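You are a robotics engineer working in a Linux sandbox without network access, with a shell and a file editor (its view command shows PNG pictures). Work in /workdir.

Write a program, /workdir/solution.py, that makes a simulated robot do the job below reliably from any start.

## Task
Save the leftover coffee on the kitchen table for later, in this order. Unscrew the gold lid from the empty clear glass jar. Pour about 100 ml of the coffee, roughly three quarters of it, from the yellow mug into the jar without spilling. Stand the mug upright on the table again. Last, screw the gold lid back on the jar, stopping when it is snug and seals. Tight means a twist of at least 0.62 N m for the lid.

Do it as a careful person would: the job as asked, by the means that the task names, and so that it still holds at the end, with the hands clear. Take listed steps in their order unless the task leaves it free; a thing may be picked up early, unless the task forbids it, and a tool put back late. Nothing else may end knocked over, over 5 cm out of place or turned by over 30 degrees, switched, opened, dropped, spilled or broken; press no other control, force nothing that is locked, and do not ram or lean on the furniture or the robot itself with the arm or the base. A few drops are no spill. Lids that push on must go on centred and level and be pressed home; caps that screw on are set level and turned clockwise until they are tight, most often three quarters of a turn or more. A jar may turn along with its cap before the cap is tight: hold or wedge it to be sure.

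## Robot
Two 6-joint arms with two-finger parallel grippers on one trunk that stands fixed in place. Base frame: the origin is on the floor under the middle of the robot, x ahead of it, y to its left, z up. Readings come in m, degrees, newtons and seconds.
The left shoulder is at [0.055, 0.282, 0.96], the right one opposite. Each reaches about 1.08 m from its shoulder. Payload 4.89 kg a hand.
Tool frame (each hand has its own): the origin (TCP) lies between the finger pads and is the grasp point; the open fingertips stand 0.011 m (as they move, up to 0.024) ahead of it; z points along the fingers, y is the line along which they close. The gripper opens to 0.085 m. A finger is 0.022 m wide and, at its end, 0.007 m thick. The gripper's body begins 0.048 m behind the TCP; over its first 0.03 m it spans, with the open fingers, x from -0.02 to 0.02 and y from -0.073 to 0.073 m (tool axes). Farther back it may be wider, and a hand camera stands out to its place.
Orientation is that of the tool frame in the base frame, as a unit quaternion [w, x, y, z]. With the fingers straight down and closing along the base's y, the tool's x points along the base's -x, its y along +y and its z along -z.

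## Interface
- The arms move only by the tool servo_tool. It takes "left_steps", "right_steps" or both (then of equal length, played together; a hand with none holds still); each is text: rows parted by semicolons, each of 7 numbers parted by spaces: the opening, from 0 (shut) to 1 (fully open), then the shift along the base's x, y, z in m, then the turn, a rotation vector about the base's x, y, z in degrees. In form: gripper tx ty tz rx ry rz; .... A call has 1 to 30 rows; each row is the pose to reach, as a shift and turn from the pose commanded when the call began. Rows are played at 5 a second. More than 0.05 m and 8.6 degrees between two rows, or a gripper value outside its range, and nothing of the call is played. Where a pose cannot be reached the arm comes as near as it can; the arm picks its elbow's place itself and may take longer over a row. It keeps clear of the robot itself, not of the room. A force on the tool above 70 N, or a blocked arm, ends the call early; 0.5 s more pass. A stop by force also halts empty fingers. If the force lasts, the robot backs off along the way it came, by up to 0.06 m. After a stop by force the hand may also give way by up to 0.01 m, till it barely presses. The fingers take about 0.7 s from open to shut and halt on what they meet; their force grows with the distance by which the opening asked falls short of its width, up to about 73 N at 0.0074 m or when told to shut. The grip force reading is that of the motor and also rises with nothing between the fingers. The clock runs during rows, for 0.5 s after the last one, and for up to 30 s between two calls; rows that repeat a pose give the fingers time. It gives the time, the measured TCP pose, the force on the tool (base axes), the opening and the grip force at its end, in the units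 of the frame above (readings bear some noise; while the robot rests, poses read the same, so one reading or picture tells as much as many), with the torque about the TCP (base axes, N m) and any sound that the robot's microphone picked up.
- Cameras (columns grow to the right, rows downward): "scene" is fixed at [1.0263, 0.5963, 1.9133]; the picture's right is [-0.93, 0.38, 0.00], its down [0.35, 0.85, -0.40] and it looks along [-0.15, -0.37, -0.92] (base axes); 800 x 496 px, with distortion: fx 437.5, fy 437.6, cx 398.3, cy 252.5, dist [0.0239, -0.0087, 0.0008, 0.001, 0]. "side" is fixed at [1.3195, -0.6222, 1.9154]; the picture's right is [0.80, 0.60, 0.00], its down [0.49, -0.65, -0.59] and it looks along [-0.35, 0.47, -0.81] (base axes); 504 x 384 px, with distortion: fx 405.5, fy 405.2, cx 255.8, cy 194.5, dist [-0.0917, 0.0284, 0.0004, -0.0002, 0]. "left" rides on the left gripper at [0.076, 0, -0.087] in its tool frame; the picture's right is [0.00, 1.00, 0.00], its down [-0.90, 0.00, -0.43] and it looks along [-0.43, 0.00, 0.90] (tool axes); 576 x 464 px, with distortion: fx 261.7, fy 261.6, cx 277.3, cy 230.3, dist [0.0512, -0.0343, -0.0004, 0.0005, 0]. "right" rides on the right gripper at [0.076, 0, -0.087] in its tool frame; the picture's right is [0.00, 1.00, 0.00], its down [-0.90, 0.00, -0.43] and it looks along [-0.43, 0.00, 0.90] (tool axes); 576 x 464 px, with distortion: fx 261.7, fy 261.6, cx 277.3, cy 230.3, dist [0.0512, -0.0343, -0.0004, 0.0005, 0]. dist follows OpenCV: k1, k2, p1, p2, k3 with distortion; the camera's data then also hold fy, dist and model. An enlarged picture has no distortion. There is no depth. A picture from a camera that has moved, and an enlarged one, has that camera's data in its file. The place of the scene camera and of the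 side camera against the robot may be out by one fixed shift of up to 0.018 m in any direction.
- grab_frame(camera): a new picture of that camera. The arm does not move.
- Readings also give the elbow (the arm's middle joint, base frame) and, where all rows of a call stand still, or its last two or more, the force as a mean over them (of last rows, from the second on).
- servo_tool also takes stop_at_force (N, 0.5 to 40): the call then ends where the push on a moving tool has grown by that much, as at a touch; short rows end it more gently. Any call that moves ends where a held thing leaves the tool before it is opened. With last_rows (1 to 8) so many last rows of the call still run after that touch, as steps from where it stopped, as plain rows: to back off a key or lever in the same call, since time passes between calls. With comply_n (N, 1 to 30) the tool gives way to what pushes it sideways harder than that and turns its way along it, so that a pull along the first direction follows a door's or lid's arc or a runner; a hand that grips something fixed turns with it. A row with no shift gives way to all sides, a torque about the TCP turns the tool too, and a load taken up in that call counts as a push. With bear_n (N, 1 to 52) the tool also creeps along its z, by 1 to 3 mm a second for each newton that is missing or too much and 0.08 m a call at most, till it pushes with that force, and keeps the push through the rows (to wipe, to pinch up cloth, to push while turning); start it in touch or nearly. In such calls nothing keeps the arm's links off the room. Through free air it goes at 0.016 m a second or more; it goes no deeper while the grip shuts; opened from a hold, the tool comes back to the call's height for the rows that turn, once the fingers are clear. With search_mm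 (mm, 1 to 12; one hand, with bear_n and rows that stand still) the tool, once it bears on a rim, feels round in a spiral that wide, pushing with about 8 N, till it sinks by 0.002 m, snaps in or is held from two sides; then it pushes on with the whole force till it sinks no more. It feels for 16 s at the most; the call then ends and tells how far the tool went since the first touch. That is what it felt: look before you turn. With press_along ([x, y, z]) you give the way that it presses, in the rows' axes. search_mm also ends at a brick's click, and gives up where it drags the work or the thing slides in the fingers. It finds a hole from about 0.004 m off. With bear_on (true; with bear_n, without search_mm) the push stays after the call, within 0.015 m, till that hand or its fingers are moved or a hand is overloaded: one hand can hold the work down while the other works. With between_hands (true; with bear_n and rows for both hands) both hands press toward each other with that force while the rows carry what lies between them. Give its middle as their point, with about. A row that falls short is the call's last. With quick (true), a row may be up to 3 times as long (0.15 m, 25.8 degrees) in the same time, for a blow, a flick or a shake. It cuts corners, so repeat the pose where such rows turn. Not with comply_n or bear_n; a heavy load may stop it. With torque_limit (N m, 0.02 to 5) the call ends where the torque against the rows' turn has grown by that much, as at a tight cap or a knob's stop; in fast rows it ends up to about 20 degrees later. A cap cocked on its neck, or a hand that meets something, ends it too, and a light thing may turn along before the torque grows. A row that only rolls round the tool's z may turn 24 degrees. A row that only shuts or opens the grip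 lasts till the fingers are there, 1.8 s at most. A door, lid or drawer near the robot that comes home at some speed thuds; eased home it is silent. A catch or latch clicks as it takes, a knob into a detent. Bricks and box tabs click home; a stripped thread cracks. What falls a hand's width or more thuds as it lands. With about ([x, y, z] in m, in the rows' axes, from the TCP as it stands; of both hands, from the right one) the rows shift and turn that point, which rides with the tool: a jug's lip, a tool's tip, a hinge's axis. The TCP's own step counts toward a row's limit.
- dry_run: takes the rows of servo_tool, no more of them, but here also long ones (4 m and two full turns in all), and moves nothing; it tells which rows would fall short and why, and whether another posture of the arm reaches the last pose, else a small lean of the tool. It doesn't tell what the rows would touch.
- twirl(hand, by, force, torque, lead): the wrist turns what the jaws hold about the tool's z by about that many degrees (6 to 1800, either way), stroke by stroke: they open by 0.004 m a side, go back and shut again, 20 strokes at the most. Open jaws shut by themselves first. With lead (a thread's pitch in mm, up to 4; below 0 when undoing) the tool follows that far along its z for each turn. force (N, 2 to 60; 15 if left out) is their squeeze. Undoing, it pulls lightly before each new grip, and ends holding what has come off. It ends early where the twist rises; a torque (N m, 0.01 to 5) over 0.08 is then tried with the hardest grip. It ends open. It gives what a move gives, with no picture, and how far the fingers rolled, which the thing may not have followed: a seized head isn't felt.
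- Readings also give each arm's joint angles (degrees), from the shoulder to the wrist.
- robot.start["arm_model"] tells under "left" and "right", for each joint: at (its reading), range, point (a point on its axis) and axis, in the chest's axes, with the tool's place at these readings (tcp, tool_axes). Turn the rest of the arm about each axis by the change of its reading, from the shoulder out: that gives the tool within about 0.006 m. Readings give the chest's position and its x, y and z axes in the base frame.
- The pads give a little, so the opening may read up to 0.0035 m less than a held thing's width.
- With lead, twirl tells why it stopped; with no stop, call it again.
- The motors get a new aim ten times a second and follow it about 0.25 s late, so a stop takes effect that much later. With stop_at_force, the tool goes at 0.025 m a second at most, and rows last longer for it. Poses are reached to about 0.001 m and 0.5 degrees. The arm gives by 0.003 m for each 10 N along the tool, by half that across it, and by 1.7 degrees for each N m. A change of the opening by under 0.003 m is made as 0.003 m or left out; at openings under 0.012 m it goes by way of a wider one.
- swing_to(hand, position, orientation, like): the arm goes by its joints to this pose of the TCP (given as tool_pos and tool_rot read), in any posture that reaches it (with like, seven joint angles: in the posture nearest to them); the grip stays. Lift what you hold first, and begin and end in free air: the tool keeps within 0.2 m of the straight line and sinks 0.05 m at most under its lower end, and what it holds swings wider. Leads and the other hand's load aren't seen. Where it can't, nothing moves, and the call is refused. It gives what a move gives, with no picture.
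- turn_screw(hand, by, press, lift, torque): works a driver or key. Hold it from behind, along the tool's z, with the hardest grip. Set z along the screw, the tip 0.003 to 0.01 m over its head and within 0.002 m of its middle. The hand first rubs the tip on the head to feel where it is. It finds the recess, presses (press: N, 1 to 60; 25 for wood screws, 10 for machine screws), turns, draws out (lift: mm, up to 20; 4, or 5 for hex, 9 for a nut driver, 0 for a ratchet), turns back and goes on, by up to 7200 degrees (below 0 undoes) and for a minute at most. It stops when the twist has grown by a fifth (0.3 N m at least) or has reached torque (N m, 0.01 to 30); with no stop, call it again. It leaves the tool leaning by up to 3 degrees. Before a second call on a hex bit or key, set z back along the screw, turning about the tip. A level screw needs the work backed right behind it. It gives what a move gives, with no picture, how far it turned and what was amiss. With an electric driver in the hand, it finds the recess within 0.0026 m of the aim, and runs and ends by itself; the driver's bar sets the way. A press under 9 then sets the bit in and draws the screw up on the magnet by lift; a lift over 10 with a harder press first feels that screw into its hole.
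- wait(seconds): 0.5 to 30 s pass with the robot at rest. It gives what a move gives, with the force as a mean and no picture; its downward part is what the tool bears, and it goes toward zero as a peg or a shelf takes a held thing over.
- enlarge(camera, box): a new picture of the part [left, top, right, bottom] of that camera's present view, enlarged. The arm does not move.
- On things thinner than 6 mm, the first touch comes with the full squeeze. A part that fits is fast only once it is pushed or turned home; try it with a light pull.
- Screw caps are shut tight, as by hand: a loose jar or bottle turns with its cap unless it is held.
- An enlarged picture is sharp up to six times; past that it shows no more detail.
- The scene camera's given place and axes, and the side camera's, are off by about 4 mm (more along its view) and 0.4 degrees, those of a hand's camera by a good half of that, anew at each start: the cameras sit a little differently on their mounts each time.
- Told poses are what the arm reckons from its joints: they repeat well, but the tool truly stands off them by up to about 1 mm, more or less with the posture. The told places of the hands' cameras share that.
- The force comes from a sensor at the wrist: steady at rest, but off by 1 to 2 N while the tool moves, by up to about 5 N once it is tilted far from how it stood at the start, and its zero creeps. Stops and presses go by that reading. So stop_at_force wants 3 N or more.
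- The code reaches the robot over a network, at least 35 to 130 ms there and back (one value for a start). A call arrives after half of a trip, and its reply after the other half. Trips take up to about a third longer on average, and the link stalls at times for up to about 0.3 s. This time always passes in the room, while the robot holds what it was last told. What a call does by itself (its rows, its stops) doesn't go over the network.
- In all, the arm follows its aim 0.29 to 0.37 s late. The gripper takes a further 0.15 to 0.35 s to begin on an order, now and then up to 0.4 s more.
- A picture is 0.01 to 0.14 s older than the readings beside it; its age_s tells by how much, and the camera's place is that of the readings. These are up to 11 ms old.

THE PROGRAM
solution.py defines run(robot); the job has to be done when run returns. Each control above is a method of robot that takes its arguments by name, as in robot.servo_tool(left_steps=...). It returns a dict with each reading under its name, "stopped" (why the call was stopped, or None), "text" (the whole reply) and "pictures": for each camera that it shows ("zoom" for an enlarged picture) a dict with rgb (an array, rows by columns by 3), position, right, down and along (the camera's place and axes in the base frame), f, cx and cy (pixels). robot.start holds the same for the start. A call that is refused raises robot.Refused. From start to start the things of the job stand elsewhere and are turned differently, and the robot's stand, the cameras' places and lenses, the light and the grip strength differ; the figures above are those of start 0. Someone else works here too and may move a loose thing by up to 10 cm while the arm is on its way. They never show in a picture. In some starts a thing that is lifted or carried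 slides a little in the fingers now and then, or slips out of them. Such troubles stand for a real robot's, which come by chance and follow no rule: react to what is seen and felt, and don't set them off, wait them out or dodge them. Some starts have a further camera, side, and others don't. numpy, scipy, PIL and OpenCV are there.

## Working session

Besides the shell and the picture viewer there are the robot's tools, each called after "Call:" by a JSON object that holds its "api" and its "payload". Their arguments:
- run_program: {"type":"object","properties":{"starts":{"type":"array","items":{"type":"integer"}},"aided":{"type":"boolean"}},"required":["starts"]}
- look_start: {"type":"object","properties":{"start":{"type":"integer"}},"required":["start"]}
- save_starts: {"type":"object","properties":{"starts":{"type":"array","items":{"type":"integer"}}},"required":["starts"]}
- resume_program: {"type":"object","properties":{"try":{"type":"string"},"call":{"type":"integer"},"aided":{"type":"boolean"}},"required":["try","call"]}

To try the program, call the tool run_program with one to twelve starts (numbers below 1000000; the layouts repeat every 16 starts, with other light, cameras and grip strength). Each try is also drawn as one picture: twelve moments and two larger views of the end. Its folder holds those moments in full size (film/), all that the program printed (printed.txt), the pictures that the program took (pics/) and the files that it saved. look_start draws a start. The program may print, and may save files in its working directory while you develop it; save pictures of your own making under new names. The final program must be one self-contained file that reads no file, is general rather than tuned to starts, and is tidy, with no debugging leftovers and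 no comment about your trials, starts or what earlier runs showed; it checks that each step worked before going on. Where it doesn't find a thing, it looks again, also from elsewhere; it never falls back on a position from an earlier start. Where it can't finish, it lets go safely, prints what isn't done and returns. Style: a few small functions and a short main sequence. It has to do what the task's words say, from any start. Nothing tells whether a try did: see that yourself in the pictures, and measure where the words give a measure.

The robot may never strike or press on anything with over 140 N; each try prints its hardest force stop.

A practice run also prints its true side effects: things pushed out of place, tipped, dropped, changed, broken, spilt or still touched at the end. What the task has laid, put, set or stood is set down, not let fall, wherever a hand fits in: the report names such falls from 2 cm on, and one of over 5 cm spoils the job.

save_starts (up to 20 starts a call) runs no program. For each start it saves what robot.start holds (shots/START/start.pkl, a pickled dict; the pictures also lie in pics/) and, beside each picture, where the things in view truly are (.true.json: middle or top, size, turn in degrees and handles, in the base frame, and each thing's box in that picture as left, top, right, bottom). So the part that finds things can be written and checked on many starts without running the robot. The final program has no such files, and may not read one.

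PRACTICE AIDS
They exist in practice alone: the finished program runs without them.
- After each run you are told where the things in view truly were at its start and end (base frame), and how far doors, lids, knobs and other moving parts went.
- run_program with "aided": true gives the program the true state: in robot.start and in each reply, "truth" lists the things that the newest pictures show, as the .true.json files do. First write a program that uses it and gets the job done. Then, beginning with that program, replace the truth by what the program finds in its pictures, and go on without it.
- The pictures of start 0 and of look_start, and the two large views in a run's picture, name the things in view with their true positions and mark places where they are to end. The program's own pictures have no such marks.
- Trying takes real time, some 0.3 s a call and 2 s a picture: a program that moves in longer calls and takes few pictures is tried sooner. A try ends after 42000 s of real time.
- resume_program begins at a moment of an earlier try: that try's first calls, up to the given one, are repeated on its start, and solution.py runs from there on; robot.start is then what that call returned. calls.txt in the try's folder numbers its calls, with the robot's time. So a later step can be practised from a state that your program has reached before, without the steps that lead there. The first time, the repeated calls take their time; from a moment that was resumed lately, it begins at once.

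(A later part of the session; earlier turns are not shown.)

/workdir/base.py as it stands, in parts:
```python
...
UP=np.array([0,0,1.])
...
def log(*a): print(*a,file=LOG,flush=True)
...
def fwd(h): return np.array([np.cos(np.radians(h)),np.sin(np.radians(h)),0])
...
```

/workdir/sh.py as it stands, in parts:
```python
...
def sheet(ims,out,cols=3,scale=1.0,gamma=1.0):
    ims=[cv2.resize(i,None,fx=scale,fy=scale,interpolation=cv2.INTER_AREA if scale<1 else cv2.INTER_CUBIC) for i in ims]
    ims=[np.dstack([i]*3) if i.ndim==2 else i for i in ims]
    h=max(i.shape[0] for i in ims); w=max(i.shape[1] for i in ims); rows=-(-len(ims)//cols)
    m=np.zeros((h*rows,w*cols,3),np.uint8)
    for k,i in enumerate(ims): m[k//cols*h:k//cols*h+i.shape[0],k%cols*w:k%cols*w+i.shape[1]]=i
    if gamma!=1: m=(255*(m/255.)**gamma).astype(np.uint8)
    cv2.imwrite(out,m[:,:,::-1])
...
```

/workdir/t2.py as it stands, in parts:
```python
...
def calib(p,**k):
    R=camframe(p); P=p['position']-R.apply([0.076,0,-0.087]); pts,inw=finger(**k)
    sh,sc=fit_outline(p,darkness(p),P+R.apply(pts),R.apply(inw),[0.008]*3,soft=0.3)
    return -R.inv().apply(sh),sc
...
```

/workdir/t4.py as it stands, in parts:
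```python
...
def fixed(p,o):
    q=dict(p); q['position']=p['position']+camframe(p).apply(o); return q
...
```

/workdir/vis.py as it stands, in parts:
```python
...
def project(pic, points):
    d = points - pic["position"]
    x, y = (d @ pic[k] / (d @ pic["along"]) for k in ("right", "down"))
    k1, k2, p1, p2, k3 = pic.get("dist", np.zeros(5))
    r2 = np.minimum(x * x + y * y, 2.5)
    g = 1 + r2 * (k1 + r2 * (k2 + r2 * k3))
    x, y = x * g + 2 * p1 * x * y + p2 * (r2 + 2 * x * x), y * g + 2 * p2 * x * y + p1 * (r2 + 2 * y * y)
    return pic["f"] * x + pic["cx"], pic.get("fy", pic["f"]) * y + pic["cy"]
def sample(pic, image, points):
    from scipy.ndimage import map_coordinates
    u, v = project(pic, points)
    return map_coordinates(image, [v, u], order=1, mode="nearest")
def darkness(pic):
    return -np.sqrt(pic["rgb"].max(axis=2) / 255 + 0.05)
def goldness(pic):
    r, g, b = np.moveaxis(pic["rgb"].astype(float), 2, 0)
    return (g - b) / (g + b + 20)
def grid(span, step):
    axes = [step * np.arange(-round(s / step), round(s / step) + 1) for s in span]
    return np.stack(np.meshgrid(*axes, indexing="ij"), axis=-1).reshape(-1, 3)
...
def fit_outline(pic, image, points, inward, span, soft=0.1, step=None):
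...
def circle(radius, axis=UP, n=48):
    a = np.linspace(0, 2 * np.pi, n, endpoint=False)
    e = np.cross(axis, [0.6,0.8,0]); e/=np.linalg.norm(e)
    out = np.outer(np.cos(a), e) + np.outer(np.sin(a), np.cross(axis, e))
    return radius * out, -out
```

View /workdir/pics/a.png

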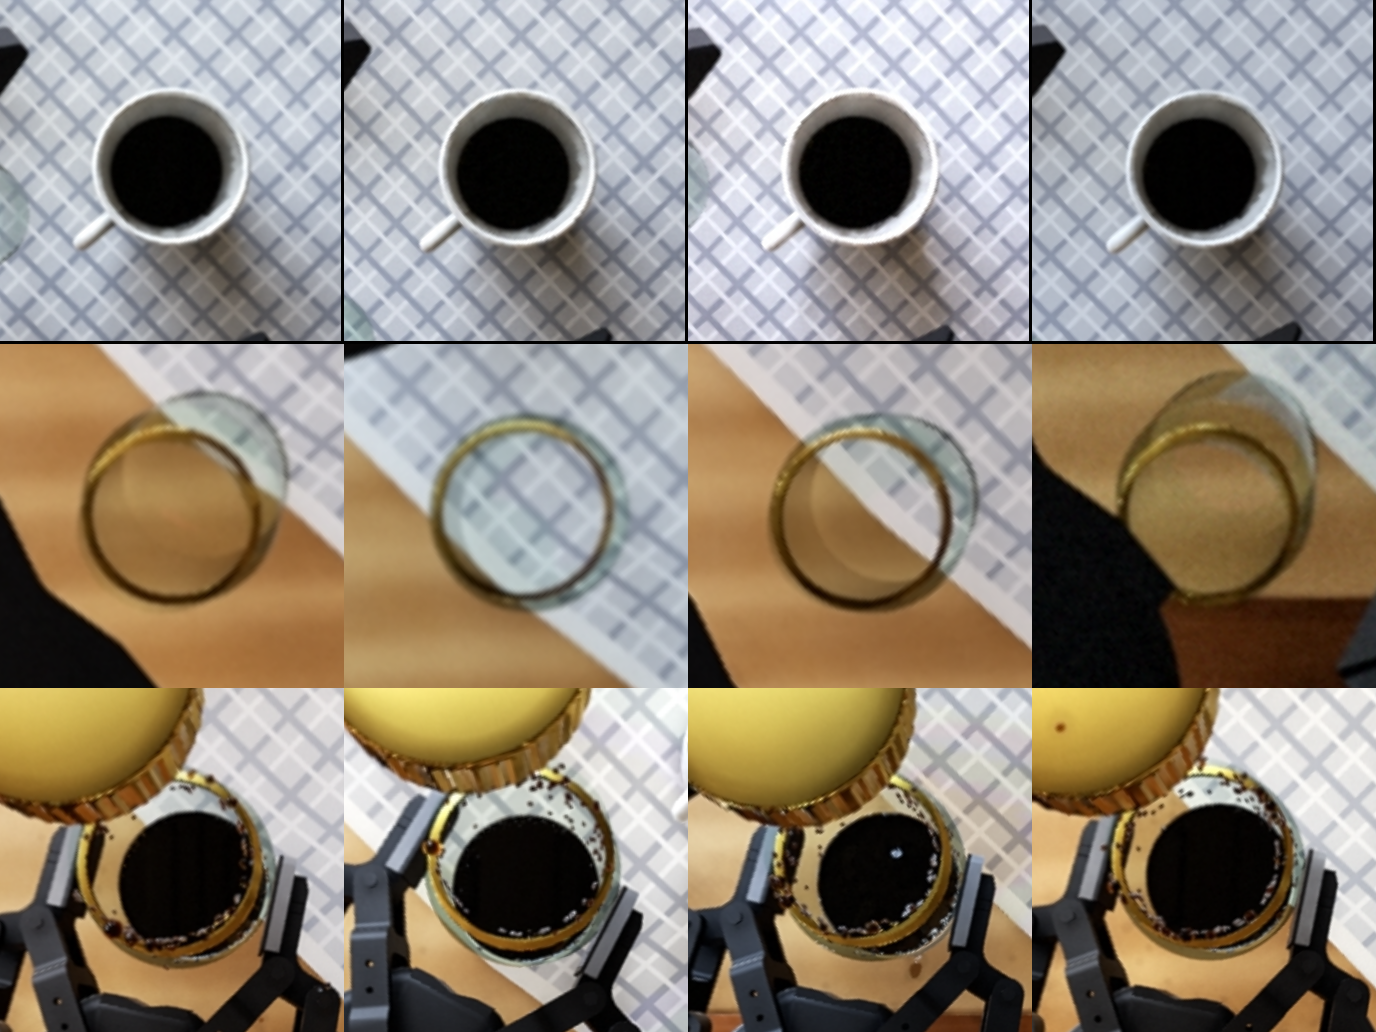

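```bash
cd /workdir && cat > t6.py <<'EOF'
from t4 import *
np.set_printoptions(precision=2,suppress=True,linewidth=170)
def handle(p,c):
    a=np.arange(0,360,2); out=np.array([fwd(x) for x in a])[:,None]; side=np.cross(UP,out)
    bar=np.r_[c[:2],0.83]+np.linspace(0.042,0.058,9)[:,None]*out
    d=darkness(p); mid=sample(p,d,bar)
    e=np.max([sample(p,d,bar+w*side) for w in (0.003,0.004,0.005)],axis=0)+np.max([sample(p,d,bar-w*side) for w in (0.003,0.004,0.005)],axis=0)-2*mid
    sc=np.median(e,axis=1)-2*mid.std(axis=1)
    return a,sc
for run in [f'010_start{r}' for r in range(16,28)]+[f'009_start{r}' for r in (0,1,2,6,8,10)]:
    out=[]
    for t in ('survey','mug_far','mug_near'):
        if t=='survey' and run[2]=='9': continue
        s=get(run,t)[-1]; o=calib(s['pic'])[0]; p=fixed(s['pic'],o); mug=np.array(s['T']['mug']['centre'])-0.0155*fwd(130)
        a,sc=handle(p,mug); k=sc.argmax(); far=abs((a-130+180)%360-180)>20
        out.append(f'{t} {a[k]} {sc[~far].max():.2f} / {sc[far].max():.2f}@{a[far][sc[far].argmax()]}')
    print(run,*out,sep=' | ')
EOF
python3 t6.py
```

```text
010_start16 | survey 128 0.33 / 0.07@238 | mug_far 130 0.35 / 0.06@248 | mug_near 128 0.41 / 0.06@222
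010_start17 | survey 128 0.27 / 0.04@52 | mug_far 126 0.39 / 0.06@248 | mug_near 126 0.49 / 0.07@222
010_start18 | survey 128 0.29 / 0.14@294 | mug_far 128 0.33 / 0.08@48 | mug_near 128 0.35 / 0.08@220
010_start19 | survey 126 0.28 / 0.06@244 | mug_far 128 0.31 / 0.07@50 | mug_near 128 0.37 / 0.06@48
010_start20 | survey 128 0.23 / 0.03@52 | mug_far 128 0.38 / 0.05@48 | mug_near 128 0.44 / 0.05@48
010_start21 | survey 128 0.32 / 0.05@236 | mug_far 128 0.25 / 0.07@250 | mug_near 128 0.30 / 0.08@248
010_start22 | survey 138 0.35 / 0.13@230 | mug_far 128 0.43 / 0.05@74 | mug_near 128 0.49 / 0.06@48
010_start23 | survey 126 0.20 / 0.03@52 | mug_far 128 0.38 / 0.10@248 | mug_near 128 0.41 / 0.08@222
010_start24 | survey 128 0.33 / 0.05@232 | mug_far 128 0.38 / 0.07@50 | mug_near 128 0.43 / 0.06@220
010_start25 | survey 126 0.28 / 0.04@52 | mug_far 128 0.39 / 0.07@50 | mug_near 128 0.38 / 0.07@222
010_start26 | survey 128 0.30 / 0.04@212 | mug_far 128 0.26 / 0.09@248 | mug_near 128 0.30 / 0.06@220
010_start27 | survey 128 0.35 / 0.05@54 | mug_far 128 0.38 / 0.07@246 | mug_near 128 0.39 / 0.06@246
009_start0 | mug_far 128 0.42 / 0.07@228 | mug_near 128 0.43 / 0.07@212
009_start1 | mug_far 128 0.43 / 0.05@66 | mug_near 128 0.44 / 0.09@228
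009_start2 | mug_far 128 0.41 / 0.07@226 | mug_near 128 0.40 / 0.06@212
009_start6 | mug_far 128 0.45 / 0.07@40 | mug_near 128 0.41 / 0.05@38
009_start8 | mug_far 128 0.33 / 0.08@226 | mug_near 128 0.36 / 0.06@228
009_start10 | mug_far 126 0.37 / 0.06@228 | mug_near 128 0.32 / 0.11@230
```

```bash
cd /workdir && cat > t7.py <<'EOF'
from t4 import *
from scipy.ndimage import gaussian_filter,distance_transform_edt,binary_opening,label
ims=[]
cells=np.array([0.85,0.03,0.751])+grid([0.3,0.36,0],0.003); cells=cells.reshape(201,241,3)
for r in (16,20,22,23,26,18):
    S=get(f'010_start{r}','survey'); o,so=max((calib(s['pic']) for s in S),key=lambda x:x[1])
    V=[]
    for s in S:
        p=fixed(s['pic'],o); V.append(np.dstack([gaussian_filter(sample(p,p['rgb'][...,k]+20.,cells),1.0) for k in range(3)]))
    a,b=np.log(V); d=a-b; d-=np.median(d,axis=(0,1)); diff=abs(d).max(axis=2)
    warm=(a[...,0]-a[...,1]); warm-=np.percentile(warm,30)
    bare=(diff<0.12)&(warm<0.42)
    room=distance_transform_edt(~binary_opening(~bare,np.ones((2,2))))*0.003
    f=lambda x:np.clip(x,0,255).astype(np.uint8)[::-1,::-1]
    ims+= [f(V[0]-20),f(diff*1000),f(warm*400),f(np.dstack([room*3000,(room>0.045)*200,(~bare)*150]))]
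sheet(ims,'pics/a.png',8,0.8)
EOF
python3 t7.py
```

```text
(no output)
```

View /workdir/pics/a.png

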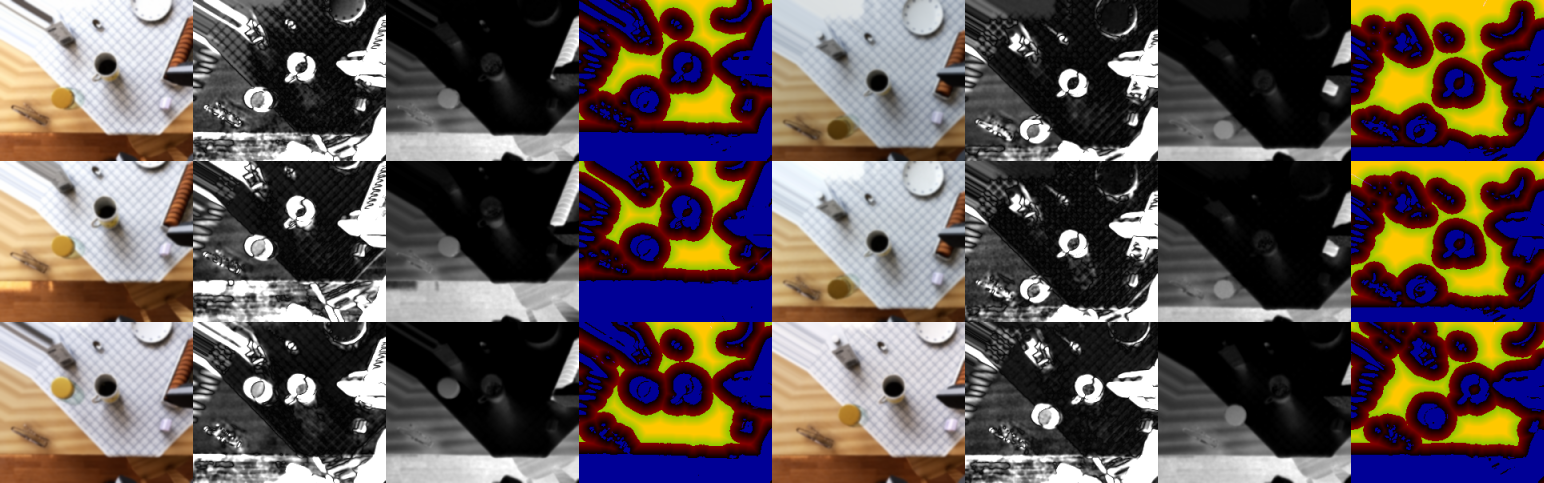

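```bash
cd /workdir && cat > t8.py <<'EOF'
from t4 import *
np.set_printoptions(precision=1,suppress=True,linewidth=170)
def lid_outline(p,top,r=0.031):
    pts,inw=circle(r)
    near=(inw[:,:2]@(top-p['position'])[:2])>0
    return top+pts-np.outer(near,0.014*UP)-0.001*UP,inw
E={}; ims=[]
for r in (0,1,6,8,10):
    run=f'009_start{r}'
    o,so=max((calib(s['pic']) for t in ('survey','lid_table','lid_table2','lid_table3','lid_hover') for s in get(run,t)),key=lambda x:x[1])
    out=[f'{so:.2f}']
    for t in ('lid_hover','lid_gripped','lid_lifted','lid_table2','lid_table3','lid_held'):
        s=get(run,t)[0]; p=fixed(s['pic'],o)
        if 'lid' not in s['T']: continue
        top=np.array(s['T']['lid']['centre'])+0.0075*UP
        P,I=lid_outline(p,top); sh,sc=fit_outline(p,goldness(p),P,I,[0.01,0.01,0],soft=0.2); E.setdefault(t,[]).append(sh); out.append(f'{np.round(sh[:2]*1000,1)} {sc:.2f}')
        if r in (0,6):
            im=p['rgb'].copy(); u,v=project(p,P+sh)
            for a,b in zip(u,v): cv2.circle(im,(int(round(a)),int(round(b))),1,(255,0,0),-1)
            cu,cv=int(u.mean()),int(v.mean()); ims.append(im[max(0,cv-110):cv+110,max(0,cu-125):cu+125])
    print(r,*out)
for k,v in E.items(): print(k,np.round(np.mean(v,0)*1000,1),np.round(np.std(v,0)*1000,1))
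sheet(ims,'pics/a.png',6,1)
EOF
python3 t8.py
```

```text
0 0.74 [-2. -1.] 0.71 [-1.1  2.9] 0.86 [-1.6  0.9] 0.66 [-1.4 -1.9] 0.94 [-1. -2.] 0.86 [-0.2 -1.6] 0.51
1 0.84 [-1.6 -0.3] 0.71 [-0.4  2.4] 0.82 [-0.1  0.1] 0.51 [-1.  -1.8] 0.92 [-0.5 -1.7] 0.81 [ 0.2 -1.9] 0.44
6 0.86 [-1.2 -2.4] 0.76 [-0.3  1.3] 0.84 [-0.9  0.8] 0.65 [-0.8 -2.8] 0.94 [-0.4 -2.4] 0.81 [ 0.4 -1.8] 0.64
8 0.84 [-1.1 -1.5] 0.75 [-0.8  3.1] 0.71 [-0.6  0.7] 0.69 [-0.  -2.3] 0.89 [-0.1 -2.2] 0.83 [-0.3 -0.8] 0.54
10 0.86 [-2.1 -0.7] 0.74 [-0.7  2.8] 0.86 [-0.3  1. ] 0.54 [-0.3 -0.2] 0.56 [-0.7 -3.1] 0.50 [-0.2 -2.3] 0.41
lid_hover [-1.6 -1.2  0. ] [0.4 0.7 0. ]
lid_gripped [-0.7  2.5  0. ] [0.3 0.6 0. ]
lid_lifted [-0.7  0.7  0. ] [0.5 0.3 0. ]
lid_table2 [-0.7 -1.8  0. ] [0.5 0.9 0. ]
lid_table3 [-0.5 -2.3  0. ] [0.3 0.5 0. ]
lid_held [ 0.  -1.7  0. ] [0.3 0.5 0. ]
```

View /workdir/pics/a.png

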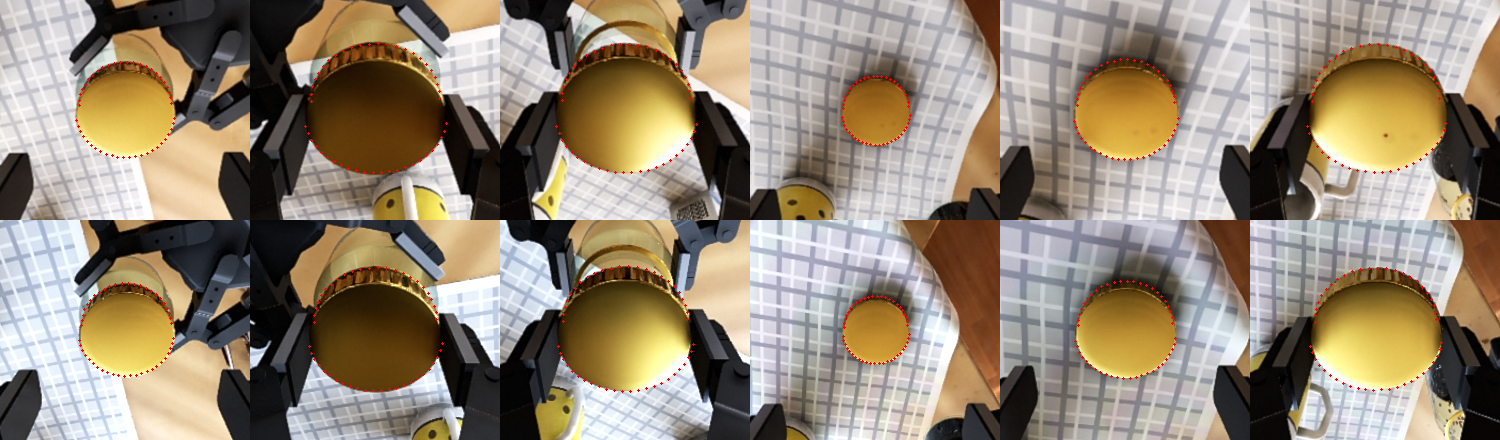

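```bash
cd /workdir && cat > t9.py <<'EOF'
from t4 import *
np.set_printoptions(precision=1,suppress=True,linewidth=170)
def ring(c,r=0.030,w=0.0015):
    pts,inw=circle(1.0); return c+np.vstack([pts*(r+w),pts*(r-w)]),np.vstack([inw,-inw])
E={}; ims=[]
for r in (0,1,6,8,10):
    run=f'009_start{r}'
    oR=max((calib(s['pic']) for t in ('survey','lid_table','lid_table2','lid_table3','lid_hover') for s in get(run,t)),key=lambda x:x[1])[0]
    oL=max((calib(s['pic']) for t in ('mug_far','mug_near') for s in get(run,t)),key=lambda x:x[1])[0]
    out=[]
    for t in ('mug_far','ring_top','pour40','pour50','pour68','pour78'):
        s=get(run,t)[0]; p=fixed(s['pic'],oR if t=='ring_top' else oL)
        if 'empty jar' not in s['T']: continue
        c=np.array(s['T']['empty jar']['centre'])+0.030*UP
        P,I=ring(c); sh,sc=fit_outline(p,goldness(p),P,I,[0.06,0.06,0],soft=0.15); out.append(f'{np.round(sh[:2]*1000,1)} {sc:.2f}')
        sh2,sc=fit_outline(p,goldness(p),P+sh,I,[0.003,0.003,0.008],soft=0.15); E.setdefault(t,[]).append(sh+sh2)
        if r in (0,6) and t!='mug_far' and t!='ring_top':
            im=p['rgb'].copy(); u,v=project(p,P+sh)
            for a,b in zip(u,v): cv2.circle(im,(int(round(a)),int(round(b))),1,(255,0,0),-1)
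            ims.append(im)
    print(r,*out)
for k,v in E.items(): print(k,np.round(np.median(v,0)*1000,1),np.round(np.std(v,0)*1000,1))
sheet(ims,'pics/a.png',4,0.68)
EOF
python3 t9.py
```

```text
0 [-0.6 -0.3] 0.61 [-1.7 -0.4] 0.64 [-0.9  0.4] 0.77 [-0.7  0.8] 0.68 [-1.3  2.6] 0.39 [-1.1  5.2] 0.43
1 [ 1.4 -2.7] 0.62 [-0.2 -1.5] 0.73 [ 0.2 -1.5] 0.84 [ 0.1 -0.8] 0.62 [-0.5  0.6] 0.33 [1.2 2. ] 0.27
6 [-0.6 -1.9] 0.53 [-0.4 -0.8] 0.65 [ 0.  -0.7] 0.82 [ 0.  -0.3] 0.63 [-0.3  1.1] 0.46 [-0.2  2.2] 0.44
8 [-0.3  0.6] 0.69 [-0.6 -0.2] 0.67 [-1.2  1.4] 0.95 [-1.4  1.3] 0.66 [-2.   3.1] 0.41 [-1.5  3.3] 0.30
10 [1.7 0.1] 0.65 [-0.9 -1.6] 0.71 [1.3 0.8] 0.81 [1. 2.] 0.65 [1.4 4.6] 0.30 [-1.9 -3.4] 0.19
mug_far [-1.7  0.7 -3.9] [1.6 1.8 3.1]
ring_top [-0.6 -0.5 -1.6] [0.8 0.6 1. ]
pour40 [ 0.1  0.4 -0.4] [0.9 1.1 0.8]
pour50 [ 0.   0.9 -0.8] [0.7 1.2 0.9]
pour68 [-0.4  3.  -1.8] [0.9 1.8 1.2]
pour78 [-0.6  4.7 -1.6] [0.7 3.7 3. ]
```

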